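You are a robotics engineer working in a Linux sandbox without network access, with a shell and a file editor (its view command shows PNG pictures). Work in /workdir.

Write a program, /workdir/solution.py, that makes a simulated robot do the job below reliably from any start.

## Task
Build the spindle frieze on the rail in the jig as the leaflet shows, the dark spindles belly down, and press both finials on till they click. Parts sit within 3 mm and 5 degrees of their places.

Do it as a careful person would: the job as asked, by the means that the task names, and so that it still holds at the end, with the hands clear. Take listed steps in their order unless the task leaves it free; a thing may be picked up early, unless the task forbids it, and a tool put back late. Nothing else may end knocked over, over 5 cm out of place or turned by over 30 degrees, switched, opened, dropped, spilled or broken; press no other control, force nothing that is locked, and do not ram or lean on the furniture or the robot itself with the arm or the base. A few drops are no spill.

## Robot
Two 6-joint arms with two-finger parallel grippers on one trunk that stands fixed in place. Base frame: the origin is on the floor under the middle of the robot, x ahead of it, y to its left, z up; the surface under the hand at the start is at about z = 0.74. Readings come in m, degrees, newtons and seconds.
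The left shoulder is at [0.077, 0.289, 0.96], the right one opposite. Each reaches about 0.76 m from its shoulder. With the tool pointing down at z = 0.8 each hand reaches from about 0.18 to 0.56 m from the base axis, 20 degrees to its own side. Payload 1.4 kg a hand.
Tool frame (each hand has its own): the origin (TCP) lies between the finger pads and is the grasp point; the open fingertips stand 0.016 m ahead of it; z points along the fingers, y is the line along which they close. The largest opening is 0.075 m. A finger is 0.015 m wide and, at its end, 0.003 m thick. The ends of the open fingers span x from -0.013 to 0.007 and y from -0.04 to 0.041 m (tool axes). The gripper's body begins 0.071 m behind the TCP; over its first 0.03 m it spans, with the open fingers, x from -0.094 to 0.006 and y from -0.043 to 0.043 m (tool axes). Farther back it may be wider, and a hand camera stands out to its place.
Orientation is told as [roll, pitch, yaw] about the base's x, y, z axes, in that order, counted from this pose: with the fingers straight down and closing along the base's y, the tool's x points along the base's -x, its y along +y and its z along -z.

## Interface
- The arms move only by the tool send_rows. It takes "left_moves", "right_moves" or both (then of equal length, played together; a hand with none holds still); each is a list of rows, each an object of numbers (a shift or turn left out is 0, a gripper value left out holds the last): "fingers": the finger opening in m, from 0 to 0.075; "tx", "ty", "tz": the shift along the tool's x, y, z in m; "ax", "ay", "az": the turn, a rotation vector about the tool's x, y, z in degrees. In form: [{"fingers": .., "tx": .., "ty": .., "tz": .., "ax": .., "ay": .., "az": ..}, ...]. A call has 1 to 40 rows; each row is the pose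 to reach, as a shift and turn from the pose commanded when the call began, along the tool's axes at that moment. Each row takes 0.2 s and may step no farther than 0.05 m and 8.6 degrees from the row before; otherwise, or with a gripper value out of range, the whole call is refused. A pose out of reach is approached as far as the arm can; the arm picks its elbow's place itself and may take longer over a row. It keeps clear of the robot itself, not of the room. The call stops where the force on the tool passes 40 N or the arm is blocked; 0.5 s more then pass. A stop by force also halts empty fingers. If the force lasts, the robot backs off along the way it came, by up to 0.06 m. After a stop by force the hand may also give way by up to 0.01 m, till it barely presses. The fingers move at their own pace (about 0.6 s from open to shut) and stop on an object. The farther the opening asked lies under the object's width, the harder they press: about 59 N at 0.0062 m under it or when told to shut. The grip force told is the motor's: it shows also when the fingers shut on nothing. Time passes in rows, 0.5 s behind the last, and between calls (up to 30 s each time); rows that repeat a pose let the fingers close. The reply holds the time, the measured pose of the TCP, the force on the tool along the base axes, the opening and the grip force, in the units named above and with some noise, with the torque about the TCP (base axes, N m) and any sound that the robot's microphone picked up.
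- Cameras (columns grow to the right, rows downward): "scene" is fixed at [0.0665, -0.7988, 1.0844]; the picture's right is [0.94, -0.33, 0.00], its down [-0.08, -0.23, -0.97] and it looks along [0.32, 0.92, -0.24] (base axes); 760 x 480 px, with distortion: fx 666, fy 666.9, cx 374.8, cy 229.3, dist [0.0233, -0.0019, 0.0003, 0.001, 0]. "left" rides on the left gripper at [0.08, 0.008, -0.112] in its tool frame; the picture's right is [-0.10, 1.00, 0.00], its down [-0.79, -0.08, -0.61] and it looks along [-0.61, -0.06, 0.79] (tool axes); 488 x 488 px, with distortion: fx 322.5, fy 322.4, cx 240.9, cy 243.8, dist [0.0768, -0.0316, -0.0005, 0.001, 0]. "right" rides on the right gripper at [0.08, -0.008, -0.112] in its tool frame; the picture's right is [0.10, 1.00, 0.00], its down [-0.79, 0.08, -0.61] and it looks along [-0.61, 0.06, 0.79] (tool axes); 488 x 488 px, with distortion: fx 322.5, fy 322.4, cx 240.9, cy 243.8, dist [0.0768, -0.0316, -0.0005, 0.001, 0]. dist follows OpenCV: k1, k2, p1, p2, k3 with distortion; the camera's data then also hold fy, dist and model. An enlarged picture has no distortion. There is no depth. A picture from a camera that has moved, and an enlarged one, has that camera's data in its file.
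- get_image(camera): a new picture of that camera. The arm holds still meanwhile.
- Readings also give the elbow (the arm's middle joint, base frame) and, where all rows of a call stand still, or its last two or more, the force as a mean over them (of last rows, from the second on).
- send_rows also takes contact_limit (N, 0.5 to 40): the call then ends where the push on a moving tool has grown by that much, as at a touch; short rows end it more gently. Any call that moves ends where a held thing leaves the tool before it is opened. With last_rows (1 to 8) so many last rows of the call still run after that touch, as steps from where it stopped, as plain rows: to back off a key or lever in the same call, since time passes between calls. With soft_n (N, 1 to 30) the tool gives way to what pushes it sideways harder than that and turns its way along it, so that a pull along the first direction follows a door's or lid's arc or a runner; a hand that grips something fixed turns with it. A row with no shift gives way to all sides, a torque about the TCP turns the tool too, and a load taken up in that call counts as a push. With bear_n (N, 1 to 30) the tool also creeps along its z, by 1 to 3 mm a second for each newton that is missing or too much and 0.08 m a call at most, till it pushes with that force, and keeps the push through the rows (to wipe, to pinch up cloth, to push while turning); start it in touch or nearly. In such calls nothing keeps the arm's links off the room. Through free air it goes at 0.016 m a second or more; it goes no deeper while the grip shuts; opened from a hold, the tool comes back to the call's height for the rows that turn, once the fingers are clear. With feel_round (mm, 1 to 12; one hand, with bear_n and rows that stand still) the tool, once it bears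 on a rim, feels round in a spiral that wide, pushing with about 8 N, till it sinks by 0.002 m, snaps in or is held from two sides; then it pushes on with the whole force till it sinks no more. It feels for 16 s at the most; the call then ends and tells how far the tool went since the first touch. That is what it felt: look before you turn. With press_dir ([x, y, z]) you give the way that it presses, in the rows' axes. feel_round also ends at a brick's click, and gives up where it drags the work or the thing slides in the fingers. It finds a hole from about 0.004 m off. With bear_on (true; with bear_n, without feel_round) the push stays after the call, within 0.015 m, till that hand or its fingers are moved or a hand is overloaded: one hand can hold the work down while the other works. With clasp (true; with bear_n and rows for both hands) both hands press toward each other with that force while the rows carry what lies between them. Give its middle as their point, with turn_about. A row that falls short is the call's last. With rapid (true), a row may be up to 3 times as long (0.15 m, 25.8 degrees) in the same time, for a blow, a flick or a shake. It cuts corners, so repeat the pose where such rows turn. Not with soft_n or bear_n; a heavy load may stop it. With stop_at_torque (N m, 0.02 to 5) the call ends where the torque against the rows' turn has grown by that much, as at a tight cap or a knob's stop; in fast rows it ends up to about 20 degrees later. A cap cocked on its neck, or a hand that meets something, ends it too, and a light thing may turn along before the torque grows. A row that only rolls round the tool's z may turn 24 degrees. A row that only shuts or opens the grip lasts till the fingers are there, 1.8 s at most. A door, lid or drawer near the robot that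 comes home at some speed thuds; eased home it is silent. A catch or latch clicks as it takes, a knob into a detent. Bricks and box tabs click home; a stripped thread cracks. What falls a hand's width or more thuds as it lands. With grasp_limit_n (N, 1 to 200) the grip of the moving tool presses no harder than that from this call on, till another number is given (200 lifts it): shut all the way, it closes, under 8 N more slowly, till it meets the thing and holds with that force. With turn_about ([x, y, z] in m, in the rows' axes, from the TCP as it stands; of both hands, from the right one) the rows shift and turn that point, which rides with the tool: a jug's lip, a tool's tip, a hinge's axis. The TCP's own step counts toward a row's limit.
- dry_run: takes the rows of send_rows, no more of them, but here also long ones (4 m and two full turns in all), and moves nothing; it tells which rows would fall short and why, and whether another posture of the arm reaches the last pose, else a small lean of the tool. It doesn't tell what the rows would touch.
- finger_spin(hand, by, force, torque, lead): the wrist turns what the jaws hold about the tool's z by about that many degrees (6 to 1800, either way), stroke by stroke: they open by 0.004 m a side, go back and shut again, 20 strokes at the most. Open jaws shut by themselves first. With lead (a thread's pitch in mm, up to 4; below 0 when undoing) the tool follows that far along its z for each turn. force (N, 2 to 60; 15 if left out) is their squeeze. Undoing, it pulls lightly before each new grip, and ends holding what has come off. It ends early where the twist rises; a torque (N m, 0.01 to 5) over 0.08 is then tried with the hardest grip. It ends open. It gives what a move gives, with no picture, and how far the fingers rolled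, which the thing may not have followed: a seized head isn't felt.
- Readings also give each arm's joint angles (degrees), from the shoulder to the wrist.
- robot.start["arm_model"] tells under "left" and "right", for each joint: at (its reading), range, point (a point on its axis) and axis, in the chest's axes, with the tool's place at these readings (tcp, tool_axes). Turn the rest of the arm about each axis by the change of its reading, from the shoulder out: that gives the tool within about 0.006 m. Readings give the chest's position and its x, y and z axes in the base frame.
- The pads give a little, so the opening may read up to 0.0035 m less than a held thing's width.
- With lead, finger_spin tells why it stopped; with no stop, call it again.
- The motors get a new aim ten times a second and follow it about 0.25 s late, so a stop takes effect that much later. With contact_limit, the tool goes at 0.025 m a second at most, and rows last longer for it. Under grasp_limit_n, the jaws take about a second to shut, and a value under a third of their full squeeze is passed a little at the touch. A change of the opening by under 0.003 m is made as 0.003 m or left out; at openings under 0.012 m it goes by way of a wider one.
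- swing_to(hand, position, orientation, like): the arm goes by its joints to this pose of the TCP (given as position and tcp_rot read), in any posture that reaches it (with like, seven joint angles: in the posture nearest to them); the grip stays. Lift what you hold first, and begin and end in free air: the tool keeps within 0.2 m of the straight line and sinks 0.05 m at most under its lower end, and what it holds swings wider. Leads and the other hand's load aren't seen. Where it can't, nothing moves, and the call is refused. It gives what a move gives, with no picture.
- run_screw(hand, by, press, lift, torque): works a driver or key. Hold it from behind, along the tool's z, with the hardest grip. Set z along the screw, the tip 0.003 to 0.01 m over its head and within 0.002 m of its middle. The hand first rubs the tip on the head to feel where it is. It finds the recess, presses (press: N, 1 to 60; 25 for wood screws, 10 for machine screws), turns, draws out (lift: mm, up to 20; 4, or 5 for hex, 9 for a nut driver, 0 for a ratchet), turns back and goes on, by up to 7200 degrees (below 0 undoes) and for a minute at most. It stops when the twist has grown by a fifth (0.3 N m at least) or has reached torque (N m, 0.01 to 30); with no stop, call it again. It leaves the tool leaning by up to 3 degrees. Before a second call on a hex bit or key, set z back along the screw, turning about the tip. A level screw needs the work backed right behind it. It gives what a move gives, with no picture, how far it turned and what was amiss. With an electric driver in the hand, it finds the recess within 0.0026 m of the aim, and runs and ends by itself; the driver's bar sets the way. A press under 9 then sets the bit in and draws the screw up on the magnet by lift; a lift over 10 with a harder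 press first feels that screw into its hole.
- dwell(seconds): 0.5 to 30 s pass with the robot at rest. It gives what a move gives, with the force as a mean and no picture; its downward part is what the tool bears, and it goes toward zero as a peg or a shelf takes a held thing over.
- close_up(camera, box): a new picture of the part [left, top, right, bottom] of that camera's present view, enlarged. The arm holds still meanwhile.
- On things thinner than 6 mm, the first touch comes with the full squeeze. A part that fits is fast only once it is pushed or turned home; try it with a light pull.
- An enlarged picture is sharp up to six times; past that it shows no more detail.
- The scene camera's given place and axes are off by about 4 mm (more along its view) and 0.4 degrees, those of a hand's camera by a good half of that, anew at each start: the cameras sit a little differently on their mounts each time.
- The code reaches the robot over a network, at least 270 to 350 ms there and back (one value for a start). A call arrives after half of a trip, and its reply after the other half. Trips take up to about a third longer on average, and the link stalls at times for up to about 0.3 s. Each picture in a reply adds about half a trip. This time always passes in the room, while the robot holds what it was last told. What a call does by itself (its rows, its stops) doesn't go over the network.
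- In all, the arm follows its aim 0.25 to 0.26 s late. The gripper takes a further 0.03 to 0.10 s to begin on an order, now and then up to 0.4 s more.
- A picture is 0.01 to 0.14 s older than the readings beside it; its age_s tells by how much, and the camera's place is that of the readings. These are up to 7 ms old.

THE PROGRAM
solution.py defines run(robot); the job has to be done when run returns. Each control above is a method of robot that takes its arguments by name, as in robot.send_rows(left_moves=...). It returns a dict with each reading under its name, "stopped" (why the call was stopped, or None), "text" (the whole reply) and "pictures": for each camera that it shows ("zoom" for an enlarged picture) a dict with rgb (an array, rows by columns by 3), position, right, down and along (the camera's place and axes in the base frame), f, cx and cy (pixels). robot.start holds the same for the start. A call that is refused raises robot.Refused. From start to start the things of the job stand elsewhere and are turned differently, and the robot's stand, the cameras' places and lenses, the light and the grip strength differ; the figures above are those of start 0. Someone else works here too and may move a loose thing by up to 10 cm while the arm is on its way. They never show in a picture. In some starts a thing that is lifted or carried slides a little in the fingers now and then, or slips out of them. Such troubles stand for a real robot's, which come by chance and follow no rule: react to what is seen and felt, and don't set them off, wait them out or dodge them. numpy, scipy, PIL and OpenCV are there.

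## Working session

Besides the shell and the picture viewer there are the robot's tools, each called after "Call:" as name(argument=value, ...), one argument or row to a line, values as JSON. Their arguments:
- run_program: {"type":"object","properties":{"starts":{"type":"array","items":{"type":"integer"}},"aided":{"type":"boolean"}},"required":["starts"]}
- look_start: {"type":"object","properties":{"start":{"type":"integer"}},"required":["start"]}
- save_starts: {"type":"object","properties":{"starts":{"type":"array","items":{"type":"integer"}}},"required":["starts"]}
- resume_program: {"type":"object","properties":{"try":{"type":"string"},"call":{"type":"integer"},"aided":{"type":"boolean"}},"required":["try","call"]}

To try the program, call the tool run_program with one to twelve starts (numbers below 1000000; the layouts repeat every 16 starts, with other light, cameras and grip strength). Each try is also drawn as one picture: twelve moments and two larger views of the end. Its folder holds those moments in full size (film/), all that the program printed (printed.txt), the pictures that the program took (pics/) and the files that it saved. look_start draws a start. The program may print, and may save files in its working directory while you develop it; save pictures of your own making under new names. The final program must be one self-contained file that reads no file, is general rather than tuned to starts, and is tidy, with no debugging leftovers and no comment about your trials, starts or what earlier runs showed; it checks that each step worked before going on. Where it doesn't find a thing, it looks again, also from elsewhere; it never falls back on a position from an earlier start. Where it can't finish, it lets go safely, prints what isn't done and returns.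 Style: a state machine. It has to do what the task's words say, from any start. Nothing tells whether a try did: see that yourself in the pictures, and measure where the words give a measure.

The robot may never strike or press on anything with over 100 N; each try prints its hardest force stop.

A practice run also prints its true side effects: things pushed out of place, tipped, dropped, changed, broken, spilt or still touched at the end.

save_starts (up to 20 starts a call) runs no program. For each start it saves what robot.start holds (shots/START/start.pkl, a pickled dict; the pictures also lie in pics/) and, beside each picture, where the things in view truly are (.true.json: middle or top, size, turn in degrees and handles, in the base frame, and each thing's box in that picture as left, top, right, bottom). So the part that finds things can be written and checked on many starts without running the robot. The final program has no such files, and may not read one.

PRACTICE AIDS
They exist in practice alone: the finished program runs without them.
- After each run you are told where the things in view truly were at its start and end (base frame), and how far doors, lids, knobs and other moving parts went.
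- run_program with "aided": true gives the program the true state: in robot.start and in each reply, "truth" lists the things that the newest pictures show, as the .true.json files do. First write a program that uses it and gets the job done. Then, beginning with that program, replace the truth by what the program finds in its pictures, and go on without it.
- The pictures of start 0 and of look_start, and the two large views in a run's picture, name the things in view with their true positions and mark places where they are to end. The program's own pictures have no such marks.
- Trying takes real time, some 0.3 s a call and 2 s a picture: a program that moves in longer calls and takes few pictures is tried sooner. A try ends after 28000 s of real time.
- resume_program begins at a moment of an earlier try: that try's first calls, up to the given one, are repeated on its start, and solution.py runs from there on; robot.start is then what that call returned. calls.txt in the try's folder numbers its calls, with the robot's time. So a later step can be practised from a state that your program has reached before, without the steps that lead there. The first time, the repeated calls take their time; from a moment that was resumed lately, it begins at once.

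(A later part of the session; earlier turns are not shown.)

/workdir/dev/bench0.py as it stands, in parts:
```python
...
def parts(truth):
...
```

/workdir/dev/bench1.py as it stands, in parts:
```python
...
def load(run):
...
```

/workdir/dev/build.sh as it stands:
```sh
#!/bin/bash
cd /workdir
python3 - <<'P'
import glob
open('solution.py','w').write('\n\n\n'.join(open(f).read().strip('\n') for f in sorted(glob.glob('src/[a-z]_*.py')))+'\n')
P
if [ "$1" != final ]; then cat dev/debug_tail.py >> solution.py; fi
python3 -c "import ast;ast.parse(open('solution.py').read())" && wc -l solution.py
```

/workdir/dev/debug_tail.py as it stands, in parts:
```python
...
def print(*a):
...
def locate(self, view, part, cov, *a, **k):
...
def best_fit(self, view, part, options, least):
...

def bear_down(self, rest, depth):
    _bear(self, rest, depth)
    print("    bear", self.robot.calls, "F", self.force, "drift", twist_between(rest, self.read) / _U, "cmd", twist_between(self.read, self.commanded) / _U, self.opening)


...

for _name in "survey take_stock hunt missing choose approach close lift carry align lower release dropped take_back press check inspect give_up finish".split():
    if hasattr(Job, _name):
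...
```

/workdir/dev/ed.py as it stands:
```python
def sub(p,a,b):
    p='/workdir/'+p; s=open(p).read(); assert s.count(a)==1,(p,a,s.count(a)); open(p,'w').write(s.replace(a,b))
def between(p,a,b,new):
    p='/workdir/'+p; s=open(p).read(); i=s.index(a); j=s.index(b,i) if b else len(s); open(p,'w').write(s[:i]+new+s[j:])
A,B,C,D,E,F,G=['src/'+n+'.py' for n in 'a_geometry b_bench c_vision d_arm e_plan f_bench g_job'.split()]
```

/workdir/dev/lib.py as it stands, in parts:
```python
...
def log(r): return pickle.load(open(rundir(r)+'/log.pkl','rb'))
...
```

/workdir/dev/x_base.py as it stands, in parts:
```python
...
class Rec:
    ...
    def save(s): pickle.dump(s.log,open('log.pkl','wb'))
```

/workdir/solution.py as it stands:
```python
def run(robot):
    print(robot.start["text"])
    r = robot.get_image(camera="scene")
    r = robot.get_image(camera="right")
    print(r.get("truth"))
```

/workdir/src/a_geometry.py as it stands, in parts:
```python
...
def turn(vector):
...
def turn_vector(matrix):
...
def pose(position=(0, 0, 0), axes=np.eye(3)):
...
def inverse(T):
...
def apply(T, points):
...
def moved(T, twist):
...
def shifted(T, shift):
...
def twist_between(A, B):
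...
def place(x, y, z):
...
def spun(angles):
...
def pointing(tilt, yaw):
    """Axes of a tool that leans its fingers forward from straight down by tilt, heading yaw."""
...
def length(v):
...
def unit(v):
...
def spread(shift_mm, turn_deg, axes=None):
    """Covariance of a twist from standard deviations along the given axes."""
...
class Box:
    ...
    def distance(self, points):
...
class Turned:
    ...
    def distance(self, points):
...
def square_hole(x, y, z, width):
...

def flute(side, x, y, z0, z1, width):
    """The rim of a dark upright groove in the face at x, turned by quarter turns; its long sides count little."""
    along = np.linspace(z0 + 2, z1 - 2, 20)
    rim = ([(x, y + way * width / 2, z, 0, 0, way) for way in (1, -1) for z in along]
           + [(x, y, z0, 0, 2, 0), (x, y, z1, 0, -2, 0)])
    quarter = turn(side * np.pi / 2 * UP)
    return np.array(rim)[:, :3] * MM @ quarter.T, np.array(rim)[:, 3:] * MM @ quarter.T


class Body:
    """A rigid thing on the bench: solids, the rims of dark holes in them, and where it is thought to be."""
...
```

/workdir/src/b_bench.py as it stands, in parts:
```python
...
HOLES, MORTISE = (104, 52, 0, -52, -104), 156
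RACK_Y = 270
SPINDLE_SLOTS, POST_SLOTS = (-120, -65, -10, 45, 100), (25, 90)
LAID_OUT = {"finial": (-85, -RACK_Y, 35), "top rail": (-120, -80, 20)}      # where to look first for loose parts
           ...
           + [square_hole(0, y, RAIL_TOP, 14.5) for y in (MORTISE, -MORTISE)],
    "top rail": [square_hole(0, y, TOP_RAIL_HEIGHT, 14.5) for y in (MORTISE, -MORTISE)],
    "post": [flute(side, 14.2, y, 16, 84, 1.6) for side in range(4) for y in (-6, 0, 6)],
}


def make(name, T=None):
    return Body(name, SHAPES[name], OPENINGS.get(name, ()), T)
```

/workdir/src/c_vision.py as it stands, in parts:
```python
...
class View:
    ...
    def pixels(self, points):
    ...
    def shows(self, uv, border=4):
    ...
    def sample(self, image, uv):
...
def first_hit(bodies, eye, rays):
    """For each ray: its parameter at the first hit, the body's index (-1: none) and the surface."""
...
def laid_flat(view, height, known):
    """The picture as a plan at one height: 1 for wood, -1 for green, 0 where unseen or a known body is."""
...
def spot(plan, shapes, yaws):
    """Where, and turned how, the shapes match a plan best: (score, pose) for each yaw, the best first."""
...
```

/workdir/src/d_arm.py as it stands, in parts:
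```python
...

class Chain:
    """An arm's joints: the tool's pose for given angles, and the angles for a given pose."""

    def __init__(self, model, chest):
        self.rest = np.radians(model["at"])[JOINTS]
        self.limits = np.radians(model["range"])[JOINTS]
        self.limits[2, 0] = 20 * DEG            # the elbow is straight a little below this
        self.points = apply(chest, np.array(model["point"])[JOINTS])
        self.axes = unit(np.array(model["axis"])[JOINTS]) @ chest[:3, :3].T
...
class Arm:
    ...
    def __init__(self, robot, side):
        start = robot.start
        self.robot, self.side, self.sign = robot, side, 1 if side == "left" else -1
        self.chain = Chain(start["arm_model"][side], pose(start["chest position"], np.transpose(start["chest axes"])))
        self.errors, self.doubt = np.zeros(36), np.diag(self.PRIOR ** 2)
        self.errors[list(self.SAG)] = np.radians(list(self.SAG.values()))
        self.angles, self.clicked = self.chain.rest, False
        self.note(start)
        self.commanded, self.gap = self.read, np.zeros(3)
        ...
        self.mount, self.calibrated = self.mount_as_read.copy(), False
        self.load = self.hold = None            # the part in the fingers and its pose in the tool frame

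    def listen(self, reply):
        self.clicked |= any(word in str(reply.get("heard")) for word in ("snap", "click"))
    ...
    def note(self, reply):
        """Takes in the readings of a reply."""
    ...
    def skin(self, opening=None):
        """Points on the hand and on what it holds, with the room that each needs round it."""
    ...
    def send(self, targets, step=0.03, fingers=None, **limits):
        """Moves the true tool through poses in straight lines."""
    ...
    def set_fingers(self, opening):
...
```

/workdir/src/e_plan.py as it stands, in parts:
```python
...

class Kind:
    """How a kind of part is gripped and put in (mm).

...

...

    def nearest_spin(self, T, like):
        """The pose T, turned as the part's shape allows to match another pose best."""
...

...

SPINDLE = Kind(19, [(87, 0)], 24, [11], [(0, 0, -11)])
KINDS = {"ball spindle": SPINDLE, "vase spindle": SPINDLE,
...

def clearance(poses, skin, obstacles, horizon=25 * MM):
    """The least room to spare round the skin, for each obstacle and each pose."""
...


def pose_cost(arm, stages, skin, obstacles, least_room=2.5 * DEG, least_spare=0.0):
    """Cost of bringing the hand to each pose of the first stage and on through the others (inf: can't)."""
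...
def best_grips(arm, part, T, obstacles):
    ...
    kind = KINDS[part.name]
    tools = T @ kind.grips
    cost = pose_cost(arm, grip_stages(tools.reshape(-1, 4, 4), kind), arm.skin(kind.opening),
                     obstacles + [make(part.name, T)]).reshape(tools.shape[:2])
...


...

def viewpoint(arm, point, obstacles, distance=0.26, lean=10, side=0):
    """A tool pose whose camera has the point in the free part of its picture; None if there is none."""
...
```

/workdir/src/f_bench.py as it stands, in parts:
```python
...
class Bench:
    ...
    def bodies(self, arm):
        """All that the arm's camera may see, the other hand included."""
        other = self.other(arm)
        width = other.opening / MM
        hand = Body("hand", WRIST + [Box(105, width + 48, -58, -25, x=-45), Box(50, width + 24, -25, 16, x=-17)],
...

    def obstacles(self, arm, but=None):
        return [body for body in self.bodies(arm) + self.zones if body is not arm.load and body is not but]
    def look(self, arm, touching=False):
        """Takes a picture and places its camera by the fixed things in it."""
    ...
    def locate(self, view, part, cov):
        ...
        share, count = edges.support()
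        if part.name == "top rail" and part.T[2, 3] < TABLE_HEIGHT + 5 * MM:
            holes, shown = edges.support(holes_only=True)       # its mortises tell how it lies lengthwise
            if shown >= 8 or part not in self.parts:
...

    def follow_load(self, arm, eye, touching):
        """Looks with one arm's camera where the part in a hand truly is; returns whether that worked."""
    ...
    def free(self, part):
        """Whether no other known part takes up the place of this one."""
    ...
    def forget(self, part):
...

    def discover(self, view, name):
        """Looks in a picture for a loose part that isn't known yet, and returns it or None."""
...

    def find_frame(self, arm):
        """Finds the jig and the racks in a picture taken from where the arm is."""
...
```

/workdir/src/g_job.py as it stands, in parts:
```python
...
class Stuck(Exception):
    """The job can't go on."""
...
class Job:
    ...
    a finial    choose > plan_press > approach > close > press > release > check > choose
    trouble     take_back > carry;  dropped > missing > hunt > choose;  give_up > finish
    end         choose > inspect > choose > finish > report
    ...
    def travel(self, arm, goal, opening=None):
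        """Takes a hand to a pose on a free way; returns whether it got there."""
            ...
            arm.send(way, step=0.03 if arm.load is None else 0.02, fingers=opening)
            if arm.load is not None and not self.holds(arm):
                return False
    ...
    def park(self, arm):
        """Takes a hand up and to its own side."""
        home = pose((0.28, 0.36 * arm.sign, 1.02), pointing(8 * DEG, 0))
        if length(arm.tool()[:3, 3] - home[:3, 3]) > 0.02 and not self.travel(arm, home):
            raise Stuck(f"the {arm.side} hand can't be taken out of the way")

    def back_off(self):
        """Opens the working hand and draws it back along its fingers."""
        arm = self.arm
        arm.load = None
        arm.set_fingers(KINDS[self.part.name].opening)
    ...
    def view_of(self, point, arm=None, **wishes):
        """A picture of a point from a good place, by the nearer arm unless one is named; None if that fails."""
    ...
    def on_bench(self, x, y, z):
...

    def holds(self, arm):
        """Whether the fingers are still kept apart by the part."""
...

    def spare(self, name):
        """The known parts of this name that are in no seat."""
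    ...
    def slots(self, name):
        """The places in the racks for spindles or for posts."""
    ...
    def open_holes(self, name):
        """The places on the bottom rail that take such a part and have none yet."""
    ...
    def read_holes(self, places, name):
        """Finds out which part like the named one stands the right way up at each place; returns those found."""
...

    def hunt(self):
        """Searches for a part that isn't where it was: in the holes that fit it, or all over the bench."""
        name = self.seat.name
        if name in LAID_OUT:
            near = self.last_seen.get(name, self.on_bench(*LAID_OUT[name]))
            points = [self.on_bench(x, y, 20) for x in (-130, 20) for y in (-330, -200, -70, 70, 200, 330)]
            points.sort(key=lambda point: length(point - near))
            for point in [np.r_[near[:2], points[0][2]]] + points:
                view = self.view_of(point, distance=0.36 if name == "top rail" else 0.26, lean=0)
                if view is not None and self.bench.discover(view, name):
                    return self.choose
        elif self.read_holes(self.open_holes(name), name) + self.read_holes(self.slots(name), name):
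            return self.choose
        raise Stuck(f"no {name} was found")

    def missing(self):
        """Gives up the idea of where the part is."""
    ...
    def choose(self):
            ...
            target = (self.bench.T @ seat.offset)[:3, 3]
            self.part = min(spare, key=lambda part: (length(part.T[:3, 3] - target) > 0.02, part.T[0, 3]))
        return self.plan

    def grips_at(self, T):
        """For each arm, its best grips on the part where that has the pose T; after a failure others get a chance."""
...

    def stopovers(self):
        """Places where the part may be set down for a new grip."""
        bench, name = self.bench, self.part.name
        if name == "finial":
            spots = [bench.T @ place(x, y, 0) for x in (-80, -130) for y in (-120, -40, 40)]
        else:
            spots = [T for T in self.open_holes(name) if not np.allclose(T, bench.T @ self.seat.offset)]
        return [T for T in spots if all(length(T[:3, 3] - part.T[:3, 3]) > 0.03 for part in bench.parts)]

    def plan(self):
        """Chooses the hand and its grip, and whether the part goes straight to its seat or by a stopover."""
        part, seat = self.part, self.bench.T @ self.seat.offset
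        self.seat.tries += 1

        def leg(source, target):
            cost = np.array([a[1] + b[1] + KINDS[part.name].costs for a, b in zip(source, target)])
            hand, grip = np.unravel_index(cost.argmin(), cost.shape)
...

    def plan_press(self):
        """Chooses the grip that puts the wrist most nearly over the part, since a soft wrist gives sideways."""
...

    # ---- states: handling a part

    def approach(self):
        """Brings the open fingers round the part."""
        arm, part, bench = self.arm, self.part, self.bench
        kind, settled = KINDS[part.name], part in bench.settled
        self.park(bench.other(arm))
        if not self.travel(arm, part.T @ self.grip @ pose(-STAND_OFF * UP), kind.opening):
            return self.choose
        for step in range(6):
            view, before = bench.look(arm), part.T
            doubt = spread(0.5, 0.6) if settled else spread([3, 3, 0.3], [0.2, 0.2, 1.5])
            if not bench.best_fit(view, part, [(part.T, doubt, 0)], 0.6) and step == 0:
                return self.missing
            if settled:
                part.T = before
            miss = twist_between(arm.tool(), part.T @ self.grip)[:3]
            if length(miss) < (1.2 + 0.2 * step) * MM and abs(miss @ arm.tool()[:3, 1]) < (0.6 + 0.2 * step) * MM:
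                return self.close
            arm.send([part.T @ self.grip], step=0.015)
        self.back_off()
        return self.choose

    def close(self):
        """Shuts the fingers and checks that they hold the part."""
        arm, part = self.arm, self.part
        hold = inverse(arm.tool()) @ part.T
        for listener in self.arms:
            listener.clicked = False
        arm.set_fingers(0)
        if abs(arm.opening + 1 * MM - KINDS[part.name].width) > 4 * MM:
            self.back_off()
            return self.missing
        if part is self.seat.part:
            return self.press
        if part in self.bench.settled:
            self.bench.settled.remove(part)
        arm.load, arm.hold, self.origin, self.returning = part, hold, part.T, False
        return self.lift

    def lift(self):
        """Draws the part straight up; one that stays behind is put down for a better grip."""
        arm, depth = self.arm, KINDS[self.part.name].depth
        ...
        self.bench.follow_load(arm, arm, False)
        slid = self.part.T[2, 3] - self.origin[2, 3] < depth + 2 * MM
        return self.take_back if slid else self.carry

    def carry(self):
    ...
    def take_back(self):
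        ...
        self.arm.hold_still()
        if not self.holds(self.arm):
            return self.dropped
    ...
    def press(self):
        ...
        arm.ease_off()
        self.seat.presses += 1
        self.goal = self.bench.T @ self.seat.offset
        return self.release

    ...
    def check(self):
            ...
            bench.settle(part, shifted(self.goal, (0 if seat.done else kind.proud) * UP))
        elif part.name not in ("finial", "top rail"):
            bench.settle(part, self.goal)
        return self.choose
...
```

```bash
cd /workdir/dev && cat > e30.py <<'EOF'
from ed import *
# ---- bench
sub(A,'''def flute(side,''','''def underneath(hole):
    """The rim of a hole in a face that looks down."""
    points, steps = hole
    return points[::-1], -steps[::-1]


def flute(side,''')
sub(B,'''    "top rail": [square_hole(0, y, TOP_RAIL_HEIGHT, 14.5) for y in (MORTISE, -MORTISE)],
''','''    "top rail": [square_hole(0, y, TOP_RAIL_HEIGHT, 14.5) for y in (MORTISE, -MORTISE)]
                + [underneath(square_hole(0, y, 0, 14.5)) for y in (MORTISE, -MORTISE)],
''')
between(B,'def make(name',None,'''# The ways in which a loose part can rest on the table, as degrees of roll about its y axis.
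ROLLS = {"ball spindle": (90,), "vase spindle": (92, -92), "post": (90, -90), "finial": (0, 90, -90),
         "top rail": (0, 180, 82, -82)}


def make(name, T=None):
    return Body(name, SHAPES[name], OPENINGS.get(name, ()), T)


def resting(name, roll):
    """The pose of a part that has rolled over by so many degrees and rests with its middle over the origin."""
    T = pose(axes=turn([0, roll * DEG, 0]))
    points = apply(T, make(name).skin)
    low, high = points.min(axis=0), points.max(axis=0)
    return shifted(T, -np.r_[(low + high)[:2] / 2, low[2]])


def rolled(degrees):
    """Turns the top rail about its long middle line."""
    middle = place(0, 0, TOP_RAIL_HEIGHT / 2)
    return middle @ pose(axes=turn([0, degrees * DEG, 0])) @ inverse(middle)


def fallen(T):
    return T[2, 2] < 0.7
''')
# ---- plan
between(E,'class Kind:','    def nearest_spin','''class Grips:
    """Tool poses in a part's frame, by (spot, tilt) and by spin, and the cost of each (spot, tilt).

    A spot is a height on the part and a distance from its middle toward the hand, in mm.
    """

    def __init__(self, spots, spins, heading):
        height, back = np.repeat(spots, len(TILTS), axis=0).T
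        self.tilts = np.tile(TILTS, len(spots))
        poses = pose(np.c_[-back, 0 * back, height] * MM, pointing(self.tilts, 0)) @ place(0, 0, -PAD)
        self.poses = spins @ (spun(heading * DEG) @ poses)[:, None]
        tilt = self.tilts / DEG
        self.costs = (0.5 * np.abs(tilt - 15) + np.maximum(tilt - 30, 0) * (height + 20) / 100
                      + 0.2 * np.abs(height[0] - height) + 0.3 * np.abs(back))


class Kind:
    """How a kind of part is gripped and put in (mm).

    Its width between the pads; the spots to hold it by, and those for when it has fallen over;
    how many turns about its upright leave it the same; how deep it goes into its seat; the
    points that have to meet the seat; and how far it stands proud until it is pressed.
    A part with several depths meets something at each of them, the deepest first.
    """

    def __init__(self, width, spots, fallen_spots, turns, depths, tips, proud=0, heading=0):
        self.depths = np.array(depths) * MM
        self.width, self.depth, self.proud, self.round = width * MM, self.depths[0], proud * MM, turns > 4
        self.opening, self.tips = self.width + 17 * MM, np.array(tips) * MM
        self.spins = spun(np.arange(turns) * 2 * np.pi / turns)
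        self.usual, self.rescue = (Grips(some, self.spins, heading) for some in (spots, fallen_spots))

    def grips(self, part):
        return self.rescue if fallen(part.T) else self.usual

''')
between(E,'SPINDLE = Kind','def clearance','''SPINDLE = Kind(19, [(87, 0)], [(90, 6), (90, 8)], 24, [11], [(0, 0, -11)])
KINDS = {"ball spindle": SPINDLE, "vase spindle": SPINDLE,
         "post": Kind(28, [(80, 0), (68, 0), (55, 0)], [(72, 4)], 4, [13], [(7, 7, -11), (-7, -7, -11)]),
         "finial": Kind(25, [(15, 0), (18, 0)], [(18, 5)], 24, [12], [(0, 0, 0)], proud=2),
         "top rail": Kind(36, [(14, 0), (17, 0), (15, 15), (15, 30), (15, 45), (15, -30)], [(15, 60), (15, -60)], 2,
                          [34, 22], [(0, MORTISE, 0), (0, -MORTISE, 0)], heading=90)}


''')
sub(E,'tools = T @ kind.grips\n','tools = T @ kind.grips(part).poses\n')
sub(E,'def viewpoint(','''def meeting(giver, taker, grip, obstacles, rng, count=150):
    """Cost and tool pose at which the giver holds its load out so that the taker reaches a grip on it."""
    opening = KINDS[giver.load.name].opening
    stages = giver.hold @ grip @ pose(np.outer([0, -STAND_OFF], UP))
    if clearance(stages, taker.skin(opening), [hand_body(giver, np.eye(4))]).min() < 6 * MM:
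        return np.inf, None
    # The hands lie about alike on both sides of the robot's middle plane.
    across = unit(UP - stages[0][:3, 2]) * -giver.sign
    along = unit(np.cross(across, [1, 0, 0]))
    axes = (turn(rng.normal(0, 6 * DEG, (count, 3))) @ turn(np.outer(rng.uniform(-np.pi, np.pi, count), [0, 1, 0]))
            @ np.array([np.cross(across, along), across, along]))
    tools = pose(rng.uniform((0.28, -0.05, 0.93), (0.42, 0.05, 1.12), (count, 3)), axes)
    points, room = giver.skin()
    cost = (pose_cost(giver, [tools, tools @ pose(-STAND_OFF * UP)], (points, room + 15 * MM), obstacles, 6 * DEG)
            + pose_cost(taker, [tools @ stage for stage in stages], taker.skin(opening), obstacles, 6 * DEG)
            + 0.1 * length(twist_between(giver.tool(), tools)[:, 3:]) / DEG)
    return cost.min(), tools[cost.argmin()]


def viewpoint(''')
sub(D,'class Chain:','''def hand_body(arm, T):
    """A rough solid round an arm's hand."""
    width = arm.opening / MM
    return Body("hand", WRIST + [Box(105, width + 48, -58, -25, x=-45), Box(50, width + 24, -25, 16, x=-17)], T=T)


class Chain:''')
sub(D,'''        self.load = self.hold = None            # the part in the fingers and its pose in the tool frame
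''','''        self.load = self.hold = None            # the part in the fingers and its pose in the tool frame
        self.width = 0.0                        # of what the fingers last shut on
''')
sub(D,'''    def bear_down(''','''    def grasp(self, width):
        """Shuts the fingers; returns whether they met something of about this width."""
        self.set_fingers(0)
        self.width = width
        return abs(self.opening + 1 * MM - width) <= 4 * MM

    def holds(self):
        """Whether the fingers are still kept apart by what they grasped."""
        return self.opening > self.width - 9 * MM

    def bear_down(''')
# ---- bench
between(F,'''        width = other.opening / MM''','''    def obstacles''','''        return self.fixed + self.parts + [self.stand, hand_body(other, other.tool())]

''')
sub(F,'''        if part.name == "top rail" and part.T[2, 3] < TABLE_HEIGHT + 5 * MM:
''','''        lies = part.T[2, 3] < TABLE_HEIGHT + 60 * MM and all(arm.load is not part for arm in self.arms)
        if part.name == "top rail" and lies and abs(part.T[2, 2]) > 0.7:
''')
sub(F,'''    def follow_load(''','''    def wrong_side(self, view, rail):
        """Whether the top rail shows the camera its other broad face than thought; the underside has round holes."""
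        eye = view.T[:3, 3]
        top = apply(inverse(rail.T), eye)[2] > 0
        lines = apply(rail.T, np.array([[(x, y, TOP_RAIL_HEIGHT * top) for y in range(-115, 116)]
                                        for x in (0, -10, 10)]) * MM)
        rays = lines[0] - eye
        uv = view.pixels(lines.reshape(-1, 3)).reshape(3, -1, 2)
        others = [body for body in self.bodies(view.arm) if body is not rail]
        seen = view.shows(uv[0]) & (np.abs(unit(rays) @ rail.T[:3, 2]) > 0.35) & (first_hit(others, eye, rays)[0] > 1)
        if seen.sum() < 70:
            return False
        light = view.sample(view.smooth, uv).mean(axis=2)[:, seen]
        return (np.mean(light[0] < 0.6 * light[1:].min(axis=0)) > 0.05) == top

    def follow_load(''')
between(F,'''    def discover(''','''    def find_frame''','''    def guesses(self, view, name, roll):
        """Poses, each with its covariance, at which a picture may show a part that rests with this roll."""
        shape = make(name, resting(name, roll))
        height = apply(shape.T, shape.skin)[:, 2].max()
        plan = laid_flat(view, TABLE_HEIGHT + 0.7 * height, self.bodies(view.arm)[1:])
        if name == "finial" and roll == 0:
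            places = [spot(plan, [shape], [0])[0][1]]
            places += [self.T @ place(x, -RACK_Y, RACK_TOP) for x in range(-135, 130, 14)]
            return [(T, spread([7, 8, 0.2], 0.1)) for T in places]
        rail = name == "top rail"
        doubt = ([4, 12, 0.2], [0.1, 0.1, 1.5]) if rail else ([6, 4, 0.5], [0.1, 1.5, 5])
        places = [T for _, T in spot(plan, [shape], np.radians(np.arange(-90, 90, 3 if rail else 10)))[:2]]
        return [(T @ shape.T, spread(*doubt, T[:3, :3])) for T in places]

    def discover(self, view, name):
        """Looks in a picture for a loose part that isn't known yet, and returns it or None."""
        best, found = 0.78, None
        for roll in ROLLS[name]:
            for T, cov in self.guesses(view, name, roll):
                part = make(name, T)
                if view.shows(view.pixels(T[:3, 3]))[0] and self.free(part):
                    score = self.locate(view, part, cov) - 0.03 * (roll != 0)
                    if score > best and self.free(part):
                        best, found = score, part
        if found is not None:
            self.parts.append(found)
            if name == "top rail" and self.wrong_side(view, found):
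                found.T = found.T @ rolled(180)
        return found

''')
# ---- job
s=open('/workdir/'+G).read()
s=s.replace('self.holds(arm)','arm.holds()').replace('self.holds(self.arm)','self.arm.holds()')
open('/workdir/'+G,'w').write(s)
between(G,'''    def holds(self, arm):''','''    def spare''','')
sub(G,'''    trouble     take_back > carry;''','''    turn over   choose > plan_turn > approach > close > lift > meet > approach > close > hand_over > take_back
    trouble     take_back > carry;''')
sub(G,'''        """Takes a hand up and to its own side."""
        home = pose((0.28, 0.36 * arm.sign, 1.02), pointing(8 * DEG, 0))
        if length(arm.tool()[:3, 3] - home[:3, 3]) > 0.02 and not''','''        """Takes a hand up and to its own side, unless it holds something."""
        home = pose((0.28, 0.36 * arm.sign, 1.02), pointing(8 * DEG, 0))
        if arm.load is None and length(arm.tool()[:3, 3] - home[:3, 3]) > 0.02 and not''')
between(G,'''    def back_off(''','''        arm.load = None''','''    def back_off(self, arm):
        """Opens a hand and draws it back along its fingers."""
''')
s=open('/workdir/'+G).read()
s=s.replace('''                self.back_off()
        return self.finish''','''                self.back_off(arm)
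        return self.finish''').replace('''self.back_off()
        return self.check''','''self.back_off(self.arm)
        return self.check''').replace('''self.back_off()
        near''','''self.back_off(self.arm)
        near''').replace('self.back_off()','self.back_off(arm)')
open('/workdir/'+G,'w').write(s)
between(G,'''    def hunt(''','''    def missing''','''    def hunt(self):
        """Searches for a part that isn't where it was: in the holes that fit it, and all over the bench."""
        name = self.seat.name
        if name not in LAID_OUT:
            if self.read_holes(self.open_holes(name), name) + self.read_holes(self.slots(name), name):
                return self.choose
        near = self.last_seen.get(name, self.on_bench(*LAID_OUT.get(name, (-100, 0, 20))))
        points = [self.on_bench(x, y, 20) for x in (-130, 20) for y in (-330, -200, -70, 70, 200, 330)]
        points.sort(key=lambda point: length(point - near))
        for point in [np.r_[near[:2], points[0][2]]] + points:
            view = self.view_of(point, distance=0.36 if name == "top rail" else 0.26, lean=0)
            if view is not None and self.bench.discover(view, name):
                return self.choose
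        raise Stuck(f"no {name} was found")

''')
sub(G,'''part.T[0, 3]))
        return self.plan
''','''part.T[0, 3]))
        return self.plan_turn if seat.name == "top rail" and fallen(self.part.T) else self.plan
''')
between(G,'''    def stopovers(''','''    def plan(self)''','''    def stopovers(self):
        """Places where the part may be set down for a new grip."""
        bench, part, name = self.bench, self.part, self.part.name
        if name == "top rail":
            spots = [bench.T @ place(x, y, 0) for x in (-115, -145) for y in (-45, 0, 45)]
        elif name == "finial":
            spots = [bench.T @ place(x, y, 0) for x in (-80, -130) for y in (-120, -40, 40)]
        else:
            spots = [T for T in self.open_holes(name) if not np.allclose(T, bench.T @ self.seat.offset)]
        if fallen(part.T) and name != "top rail":
            spots += [bench.T @ place(-100, y, 0) @ spun(yaw * DEG) @ resting(name, -90)
                      for y in (-100, 100) for yaw in (-70, 70)]
        return [T for T in spots if all(other.distance(apply(T, part.skin), 0.02).min() > 12 * MM
                                        for other in bench.parts if other is not part)]

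''')
sub(G,'KINDS[part.name].costs for a, b','KINDS[part.name].grips(part).costs for a, b')
between(G,'''    def plan_press(''','''    # ---- states: handling''','''    def choose_grip(self, T, tilt):
        """Chooses the hand and the grip nearest to a tilt that reach the part, taken to have the pose T."""
        self.seat.tries += 1
        options, tilts = self.grips_at(T), KINDS[self.part.name].grips(self.part).tilts
        cost = np.array([cost + np.abs(tilts / DEG - tilt) for _, cost in options])
        if not np.isfinite(cost.min()):
            raise Stuck(f"no hand can get at the {self.part.name}")
        hand, grip = np.unravel_index(cost.argmin(), cost.shape)
        self.arm, self.grip = self.arms[hand], inverse(self.part.T) @ options[hand][0][grip]
        self.goal = self.bench.T @ self.seat.offset

    def plan_press(self):
        """Chooses the grip that puts the wrist most nearly over the part, since a soft wrist gives sideways."""
        self.choose_grip(self.part.T, 11)
        return self.approach

    def plan_turn(self):
        """Chooses a grip on whichever side of an overturned top rail is up."""
        self.choose_grip(max((self.part.T @ rolled(roll) for roll in (90, 180, 270)), key=lambda T: T[2, 2]), 0)
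        return self.approach

''')
between(G,'''    def approach(''','''    def lift(''','''    def approach(self):
        """Brings the open fingers round the part."""
        arm, part, bench = self.arm, self.part, self.bench
        kind, settled, offered = KINDS[part.name], part in bench.settled, bench.other(arm).load is part
        self.park(bench.other(arm))
        if not self.travel(arm, part.T @ self.grip @ pose(-STAND_OFF * UP), kind.opening):
            return self.meet if offered else self.choose
        for step in range(6):
            view, before = bench.look(arm), part.T
            doubt = (spread(6, 2) if offered else spread(0.5, 0.6) if settled
                     else spread([3, 3, 0.3], [0.2, 0.2, 1.5]))
            if not bench.best_fit(view, part, [(part.T, doubt, 0)], 0.6) and step == 0:
                return self.meet if offered else self.missing
            if settled:
                part.T = before
            elif part.name == "top rail" and step == 0 and bench.wrong_side(view, part):
                part.T, self.grip = part.T @ rolled(180), rolled(180) @ self.grip
            miss = twist_between(arm.tool(), part.T @ self.grip)[:3]
            if length(miss) < (1.2 + 0.2 * step) * MM and abs(miss @ arm.tool()[:3, 1]) < (0.6 + 0.2 * step) * MM:
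                return self.close
            arm.send([part.T @ self.grip], step=0.015)
        self.back_off(arm)
        return self.meet if offered else self.choose

    def close(self):
        """Shuts the fingers and checks that they hold the part."""
        arm, part = self.arm, self.part
        hold, offered = inverse(arm.tool()) @ part.T, self.bench.other(arm).load is part
        for listener in self.arms:
            listener.clicked = False
        if not arm.grasp(TOP_RAIL_HEIGHT * MM if abs(hold[1, 2]) > 0.7 else KINDS[part.name].width):
            self.back_off(arm)
            return self.meet if offered else self.missing
        if part is self.seat.part:
            return self.press
        if part in self.bench.settled:
            self.bench.settled.remove(part)
        arm.load, arm.hold, self.returning = part, hold, False
        if offered:
            return self.hand_over
        self.origin = part.T
        return self.lift

''')
sub(G,'''        slid = self.part.T[2, 3] - self.origin[2, 3] < depth + 2 * MM
        return self.take_back if slid else self.carry
''','''        if self.part.T[2, 3] - self.origin[2, 3] < depth + 2 * MM:
            return self.take_back
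        return self.meet if self.part.name == "top rail" and fallen(self.part.T) else self.carry

    def meet(self):
        """Holds the overturned top rail out to the other hand: its top if that can be reached, else its underside."""
        bench = self.bench
        self.arm = giver = next(arm for arm in self.arms if arm.load is not None)
        taker = bench.other(giver)
        self.park(taker)
        self.seat.tries += 1
        obstacles = [body for body in bench.obstacles(giver) if body.name != "hand"]
        rescue = KINDS[self.part.name].rescue
        for roll in (0, 180) if self.seat.tries < TRIES and self.stopovers() else ():
            grips = rolled(roll) @ rescue.poses[rescue.tilts == 0].reshape(-1, 4, 4)
            options = [(*meeting(giver, taker, grip, obstacles, self.rng), grip) for grip in grips]
            cost, tool, grip = min(options, key=lambda option: option[0])
            if np.isfinite(cost) and giver.holds() and self.travel(giver, tool):
                self.arm, self.grip = taker, grip
                return self.approach
        return self.take_back

    def hand_over(self):
        """Leaves the top rail to the hand that has just grasped it, which is to lay it on the table."""
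        arm = self.arm
        self.back_off(self.bench.other(arm))
        arm.hold = inverse(self.grip)
        self.bench.follow_load(arm, arm, False)
        flat = min(self.stopovers(), key=lambda T: abs(T[1, 3]))
        self.origin = flat @ rolled(0 if arm.hold[2, 2] < 0 else 180)
        return self.take_back
''')
sub(G,'''        self.seat.presses += 1
        self.goal = self.bench.T @ self.seat.offset
''','''        self.seat.presses += 1
''')
sub(G,'''        elif part.name not in ("finial", "top rail"):
''','''        elif part.name not in LAID_OUT and not fallen(self.goal):
''')
EOF
python3 e30.py && sed -i 's/take_back press check/take_back meet hand_over press check/' debug_tail.py && ./build.sh && awk 'length>120' ../src/*.py; python3 -m pyflakes ../solution.py 2>&1 | head
```

```text
1932 solution.py
python3.13: No module named pyflakes
```

```bash
cd /workdir/dev && cat > e31.py <<'EOF'
from ed import *
sub(F,'''                    score = self.locate(view, part, cov) - 0.03 * (roll != 0)
                    if score > best and self.free(part):
                        best, found = score, part
''','''                    score = self.locate(view, part, cov)
                    if score > best and self.free(part):
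                        best, found = score, part
            if found is not None and roll == 0:
                break
''')
EOF
python3 e31.py
cat > x20.py <<'EOF'

def _experiment(job):
    for arm in job.arms:
        arm.note(job.robot._r.start)
        arm.commanded = arm.read
    for part in job.spare("top rail"):
        job.last_seen["top rail"] = part.T[:3, 3]
        job.bench.forget(part)
    job.inspected = True
    for seat in job.seats[-2:]:
        job.seats.remove(seat)
    job.arms[0].set_fingers(0.05)
    job.run(job.choose)
EOF
cd /workdir; grep -n "^CHOOSE\|^HUNT\|^APPROACH" runs/023_start4108/trace.txt | tail -22 | tr '\n' ';'
```

```text
133:APPROACH 131 post at +156 mm along the rail | right tilt 15 heading -0 stopover;155:CHOOSE 152 ;156:APPROACH 152 post at +156 mm along the rail | left tilt 15 heading -90;190:CHOOSE 187 ;191:APPROACH 187 post at -156 mm along the rail | right tilt 15 heading -0;217:CHOOSE 214 ;237:CHOOSE 222 ;238:HUNT 222 ;239:CHOOSE 230 ;240:APPROACH 230 top rail at +0 mm along the rail | left tilt 15 heading -85;273:CHOOSE 267 ;274:APPROACH 267 finial at +156 mm along the rail | left tilt 15 heading -75;281:CHOOSE 283 ;282:APPROACH 283 finial at +156 mm along the rail | left tilt 15 heading -75;305:CHOOSE 305 ;306:APPROACH 305 finial at +156 mm along the rail | left tilt 10 heading -15;320:CHOOSE 319 ;321:APPROACH 319 finial at -156 mm along the rail | right tilt 15 heading 15;343:CHOOSE 340 ;344:APPROACH 340 finial at -156 mm along the rail | right tilt 10 heading 30;362:CHOOSE 360 ;390:CHOOSE 368 ;
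```

```bash
cd /workdir && python3 dev/resume.py 023 230 dev/x20.py
```

```text
1934 solution.py
states at [17, 37, 55, 79, 105, 131, 152, 187, 214, 222, 230, 267, 283, 305, 319, 340, 360, 368]
```

Call:
resume_program(
  try="022_start4108",
  call=241,
  aided=true,
)

```text
start 4108: the program ran to its end; ended at 488 s after 4 calls; force stops 0; side effects: none; picture: runs/025_start4108/film.png
truly, at the start (base frame, m): top rail middle [0.277, 0.127, 0.751], turned -85.0 degrees; ball spindle middle [0.345, 0.365, 0.81], turned -90.0 degrees; vase spindle middle [0.29, 0.365, 0.81], turned -90.0 degrees; ball spindle middle [0.4, 0.365, 0.81], turned -90.0 degrees; vase spindle middle [0.455, 0.365, 0.81], turned -90.0 degrees; ball spindle middle [0.51, 0.365, 0.81], turned -90.0 degrees; end post middle [0.435, -0.175, 0.82], turned -90.0 degrees; acorn finial middle [0.321, -0.168, 0.778], turned -102.0 degrees; acorn finial middle [0.37, -0.17, 0.778], turned -81.0 degrees; bottom rail middle [0.41, 0.095, 0.763], turned -90.0 degrees; brass lever middle [0.288, -0.415, 0.755], turned -90.0 degrees
truly, at the end (base frame, m): top rail middle [0.41, 0.095, 0.885], turned -90.0 degrees; ball spindle middle [0.41, -0.009, 0.824], turned -150.0 degrees; vase spindle middle [0.41, 0.043, 0.824], turned -135.0 degrees; ball spindle middle [0.41, 0.095, 0.824], turned -136.0 degrees; vase spindle middle [0.409, 0.147, 0.824], turned -136.0 degrees; ball spindle middle [0.409, 0.199, 0.824], turned -105.0 degrees; end post middle [0.41, 0.251, 0.834], turned 0.0 degrees; end post middle [0.41, -0.061, 0.834], turned 0.0 degrees; acorn finial middle [0.321, -0.168, 0.778], turned -102.0 degrees; acorn finial middle [0.37, -0.17, 0.778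], turned -81.0 degrees; brass lever middle [0.288, -0.415, 0.755], turned -90.0 degrees; steel lever middle [0.345, -0.415, 0.755], turned -90.0 degrees; copper lever middle [0.401, -0.415, 0.755], turned -90.0 degrees; dead bolt middle [0.475, -0.394, 0.748], turned -90.0 degrees; latch bolt middle [0.535, -0.4, 0.747], turned -90.0 degrees; bottom rail middle [0.41, 0.095, 0.763], turned -90.0 degrees
Stopped: no hand can get at the top rail
Not done: top rail at +0 mm along the rail
calls 234 real 9 cpu 6
```

```bash
cd /workdir && cut -c1-250 runs/025_start4108/trace.txt; cat runs/025_start4108/calls.txt | tail -6; ls runs/025_start4108/pics | tail -5
```

```text
CHOOSE 231 
HUNT 231 
CHOOSE 233 
Stopped: no hand can get at the top rail
GIVE_UP 233 
FINISH 233 
Not done: top rail at +0 mm along the rail
calls 234 real 9 cpu 6
240 469.7 s get_image
241 474.6 s send_rows
242 476.2 s send_rows
243 479.8 s send_rows
244 480.1 s get_image
245 487.8 s send_rows
282_left.json
282_left.png
```

View /workdir/runs/025_start4108/film.png

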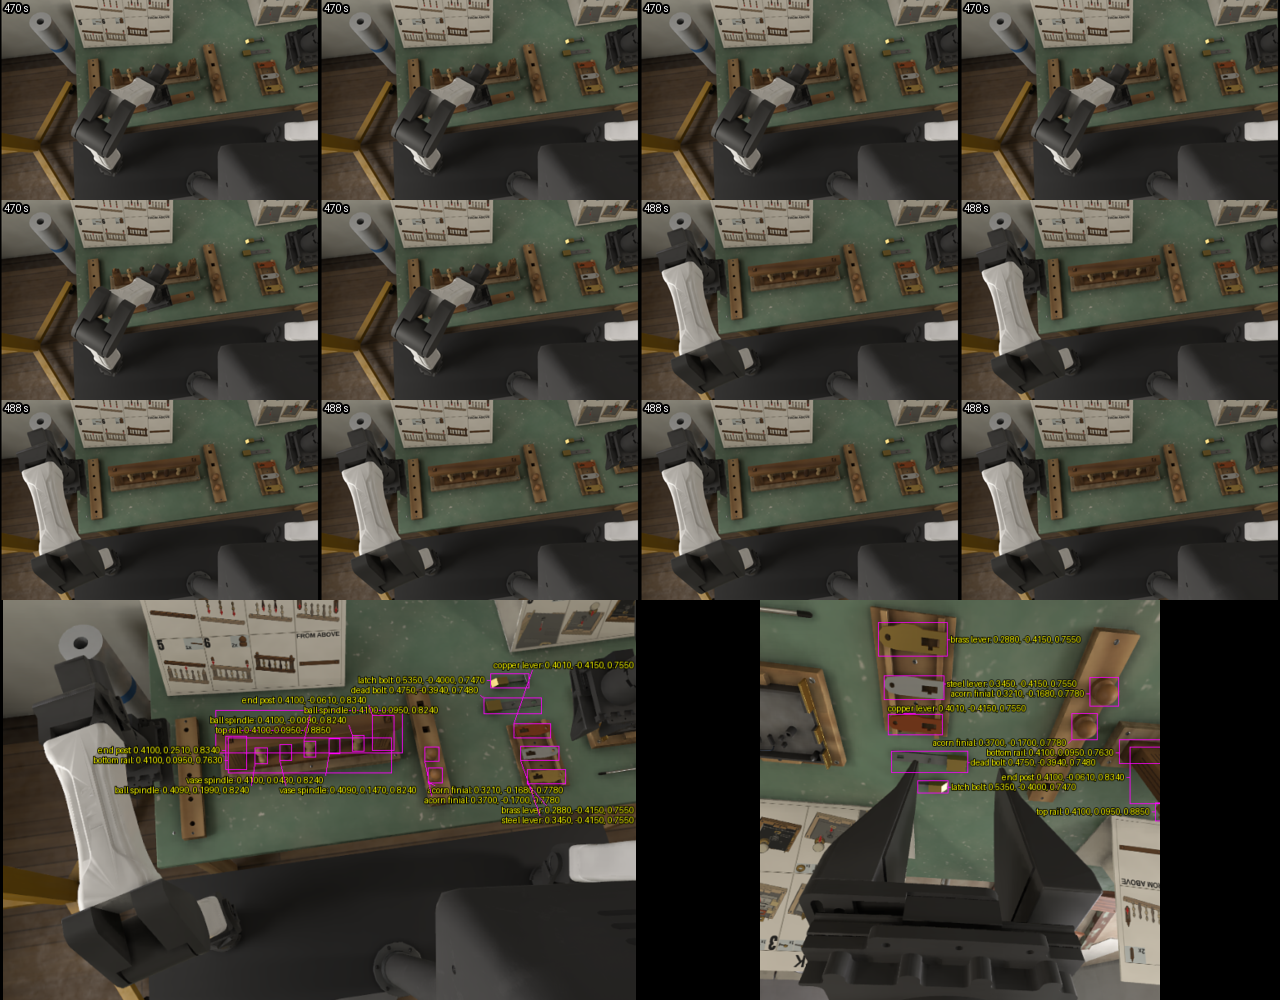

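```bash
cd /workdir && python3 dev/lib.py 025 | cut -c1-200; python3 - <<'EOF'
import sys
exec(open('/workdir/dev/lib.py').read().split("if __name__")[0])
L=log('025'); ev=[e for e in L if e['kind']=='locate']
im=np.array(Image.open('/workdir/runs/025_start4108/pics/282_left.png').convert('RGB')); im=cv2.resize(np.clip(im*1.3,0,255).astype(np.uint8),None,fx=1.5,fy=1.5)
e=max(ev,key=lambda e:e['score'])
for u,k,ok in zip(*e['edges']):
    x,y=np.round(u*1.5).astype(int); im[y:y+2,x:x+2]=(255,255,0) if ok else (255,0,0)
Image.fromarray(im[:560]).save('/workdir/pics/a.png')
EOF
```

```text
233 top rail  0.3 at [-216.94 -177.29   -0.2 ] moved [ 0.09 12.32 -0.   -0.   -0.    0.15] err [-216.94 -177.29 -134.2 ]
233 top rail  0.3 at [-216.93 -177.2    -0.2 ] moved [-4.9  12.41  0.   -0.   -0.   -2.86] err [-216.93 -177.2  -134.2 ]
233 top rail  0.28 at [-216.93 -180.59   22.  ] moved [ 0.1   9.01 -0.    0.   -0.    0.14] err [-216.93 -180.59 -134.  ]
233 top rail  0.3 at [-216.92 -177.23   22.  ] moved [-4.89 12.38  0.   -0.    0.   -2.85] err [-216.92 -177.23 -134.  ]
233 top rail  0.83 at [-223.02 -187.08   16.01] moved [ 0.14  0.03 -0.02 -0.   -0.    0.18] err [-212.13 -187.05 -127.46]
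233 top rail  0.83 at [-222.96 -186.53   16.  ] moved [-2.32  3.66 -0.02 -0.    0.01 -2.82] err [-212.07 -186.49 -127.47]
233 top rail  0.88 at [-200.84 -181.99   16.03] moved [ 0.06  5.11  0.    0.   -0.    0.13] err [-211.73 -182.02 -127.44]
233 top rail  0.89 at [-200.84 -181.93   16.03] moved [-2.42  4.59  0.    0.   -0.   -2.86] err [-211.73 -181.96 -127.44]
```

View /workdir/pics/a.png

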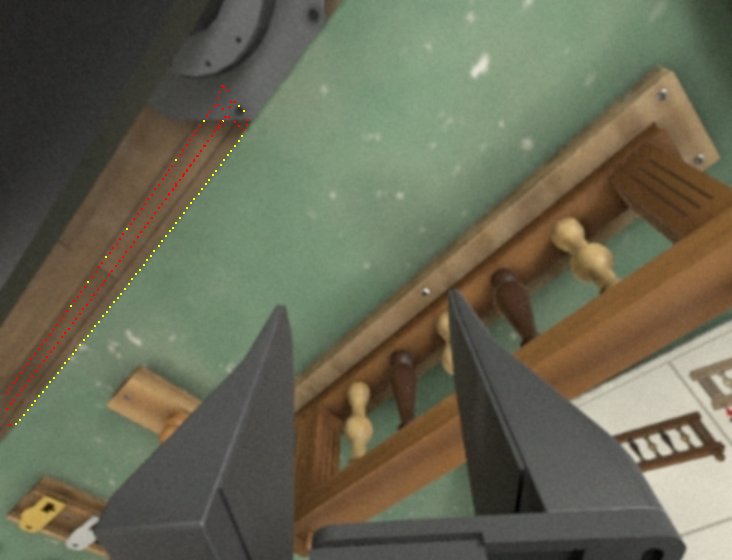

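```bash
cd /workdir/dev && cat > e32.py <<'EOF'
from ed import *
sub(F,'''self.bodies(view.arm)[1:])
''','''self.bodies(view.arm)[1:])
        plan[(FLOOR_PLAN - self.T[:2, 3]) @ self.T[:2, 0] < FRONT_EDGE * MM] = 0
''')
sub(B,'RACK_Y = 270\n','RACK_Y, FRONT_EDGE = 270, -190\n')
EOF
python3 e32.py
cat > torture.py <<'EOF'

# ---- practice only: lets the held part go during the carry
_T = dict(n=0, armed=False)
_rng = np.random.default_rng(SEED + int(time.time()) % 100000)
_play, _carry, _missing, _choose = Arm.play, Job.carry, Job.missing, Job.choose


def _tell(job, tag):
    r = job.robot.get_image(camera="scene")
    name = {"post": "end post", "finial": "acorn finial"}.get(_T["name"], _T["name"])
    ts = [t for t in r.get("truth", []) if t["name"] == name]
    ts = [t for t in ts if t.get("tilt", 0) > 10 or name in ("top rail", "acorn finial")]
    print("TRUTH", tag, [(np.round((np.array(t["centre"]) - job.bench.T[:3, 3]) / MM).tolist(), t["yaw"], t.get("tilt")) for t in ts])


def play(self, path, fingers=None, **limits):
    if not _T["armed"] or self.load is None or len(path) < 6:
        return _play(self, path, fingers, **limits)
    _T["armed"] = False
    row = int(_rng.integers(1, max(2, int(min(len(path), 38) * SHARE))))
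    poses = inverse(self.commanded) @ np.array(path[:row + 2])
    rows = [dict(zip(("tx", "ty", "tz", "ax", "ay", "az"), map(float, r))) for r in np.c_[poses[:, :3, 3], turn_vector(poses[:, :3, :3]) / DEG]]
    if not ROLL:
        rows[row]["fingers"] = self.opening + 0.008
    self.note(self.robot.send_rows(**{self.side + "_moves": rows}))
    self.commanded = path[len(rows) - 1] if not self.reply["stopped"] else self.read
    if ROLL:
        self.send([shifted(self.tool(), 0.02 * UP)])
        roll = _rng.uniform(*ROLL) * DEG
        self.send([moved(self.tool(), np.r_[0, 0, 0, 0, -roll, 0])])
        self.set_fingers(self.opening + 0.012)
    self.load.T = self.tool() @ self.hold
    print("DROP", self.load.name, "row", row, "of", len(path), "from", (self.load.T[:3, 3] - _T["job"].bench.T[:3, 3]) / MM)
    self.set_fingers(0)
    _tell(_T["job"], "landed")


def carry(self):
    to_seat = length(self.goal[:3, 3] - (self.bench.T @ self.seat.offset)[:3, 3]) < MM
    if to_seat and _T.get(self.part.name, 0) < DROPS.get(self.part.name, 0):
        self.park(self.bench.other(self.arm))
        _T.update({"armed": True, "job": self, "name": self.part.name, self.part.name: _T.get(self.part.name, 0) + 1})
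        self.seat.tries = 1
    return _carry(self)


Arm.play, Job.carry = play, carry
EOF
cat > tor.sh <<'EOF'
#!/bin/bash
# tor.sh 'DROPS dict' SHARE ROLL [RUN CALL]
cd /workdir
(echo; echo "DROPS, SHARE, ROLL, SEED = $1, $2, $3, 0"; cat dev/torture.py; [ -n "$4" ] && echo '
def _experiment(job):
    if "finial" not in DROPS:
        for seat in job.seats[-2:]:
            job.seats.remove(seat)
    job.run(job.choose)') > dev/x_tor.py
if [ -n "$4" ]; then python3 dev/resume.py $4 $5 dev/x_tor.py; else dev/build.sh; cat dev/x_tor.py >> solution.py; fi
EOF
chmod +x tor.sh; ./tor.sh '{"top rail":3}' 0.15 '(50,65)' 023 230
```

```text
1935 solution.py
states at [17, 37, 55, 79, 105, 131, 152, 187, 214, 222, 230, 267, 283, 305, 319, 340, 360, 368]
```

Call:
resume_program(
  try="023_start4108",
  call=230,
  aided=true,
)

```text
start 4108: the program ran to its end; ended at 525 s after 43 calls; force stops 0; side effects: none; picture: runs/026_start4108/film.png
truly, at the start (base frame, m): top rail middle [0.277, 0.127, 0.751], turned -85.0 degrees; ball spindle middle [0.345, 0.365, 0.81], turned -90.0 degrees; vase spindle middle [0.29, 0.365, 0.81], turned -90.0 degrees; ball spindle middle [0.4, 0.365, 0.81], turned -90.0 degrees; vase spindle middle [0.455, 0.365, 0.81], turned -90.0 degrees; ball spindle middle [0.51, 0.365, 0.81], turned -90.0 degrees; end post middle [0.435, -0.175, 0.82], turned -90.0 degrees; acorn finial middle [0.321, -0.168, 0.778], turned -102.0 degrees; acorn finial middle [0.37, -0.17, 0.778], turned -81.0 degrees; bottom rail middle [0.41, 0.095, 0.763], turned -90.0 degrees; brass lever middle [0.288, -0.415, 0.755], turned -90.0 degrees
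truly, at the end (base frame, m): top rail middle [0.348, 0.117, 0.757], turned -90.0 degrees; ball spindle middle [0.41, -0.009, 0.824], turned -150.0 degrees; vase spindle middle [0.41, 0.043, 0.824], turned -150.0 degrees; ball spindle middle [0.41, 0.095, 0.824], turned -135.0 degrees; vase spindle middle [0.41, 0.147, 0.824], turned -121.0 degrees; ball spindle middle [0.41, 0.199, 0.824], turned -105.0 degrees; end post middle [0.41, 0.251, 0.834], turned -1.0 degrees; end post middle [0.41, -0.061, 0.834], turned 0.0 degrees; acorn finial middle [0.321, -0.168, 0.778], turned -102.0 degrees; acorn finial middle [0.37, -0.17, 0.778], turned -81.0 degrees; brass lever middle [0.288, -0.415, 0.755], turned -90.0 degrees; steel lever middle [0.345, -0.415, 0.755], turned -90.0 degrees; copper lever middle [0.401, -0.415, 0.755], turned -90.0 degrees; dead bolt middle [0.475, -0.394, 0.748], turned -90.0 degrees; latch bolt middle [0.535, -0.4, 0.747], turned -90.0 degrees; bottom rail middle [0.41, 0.095, 0.763], turned -90.0 degrees
Stopped: no hand can get at the top rail
Not done: top rail at +0 mm along the rail
calls 273 real 60 cpu 23
```

```bash
cd /workdir && cat > dev/tr.sh <<'EOF'
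#!/bin/bash
# brief trace: states, drops, truths, odd calls
for d in /workdir/runs/$1*; do echo "== $(basename $d)"; grep -v "^    fit\|^      misfit\|^    bear" $d/trace.txt | sed -e "s/ at +0 mm along the rail//" -e "s/ mm along the rail//" -e "s/{'stopped': '\([^;']*\).*/\1]/" | cut -c1-130 | tr '\n' ';' | sed 's/ ;/;/g; s/;DROP /\nDROP /g'; echo; done
EOF
chmod +x dev/tr.sh; dev/tr.sh 026
```

```text
== 026_start4108
CHOOSE 230;APPROACH 230 top rail | left tilt 15 heading -85;CHOOSE 246;APPROACH 246 top rail | left tilt 15 heading -84;CLOSE 250;LIFT 251 width 35.5;CARRY 253
DROP top rail row 1 of 16 from [-84.8  27.4 111.5];TRUTH landed [([-59.0, 25.0, 17.0], -90.0, 82)];DROPPED 259;MISSING 261;HUNT 261;CHOOSE 265;INSPECT 265;CHOOSE 272;Stopped: no hand can get at the top rail;GIVE_UP 272;FINISH 272;Not done: top rail;calls 273 real 60 cpu 23;
```

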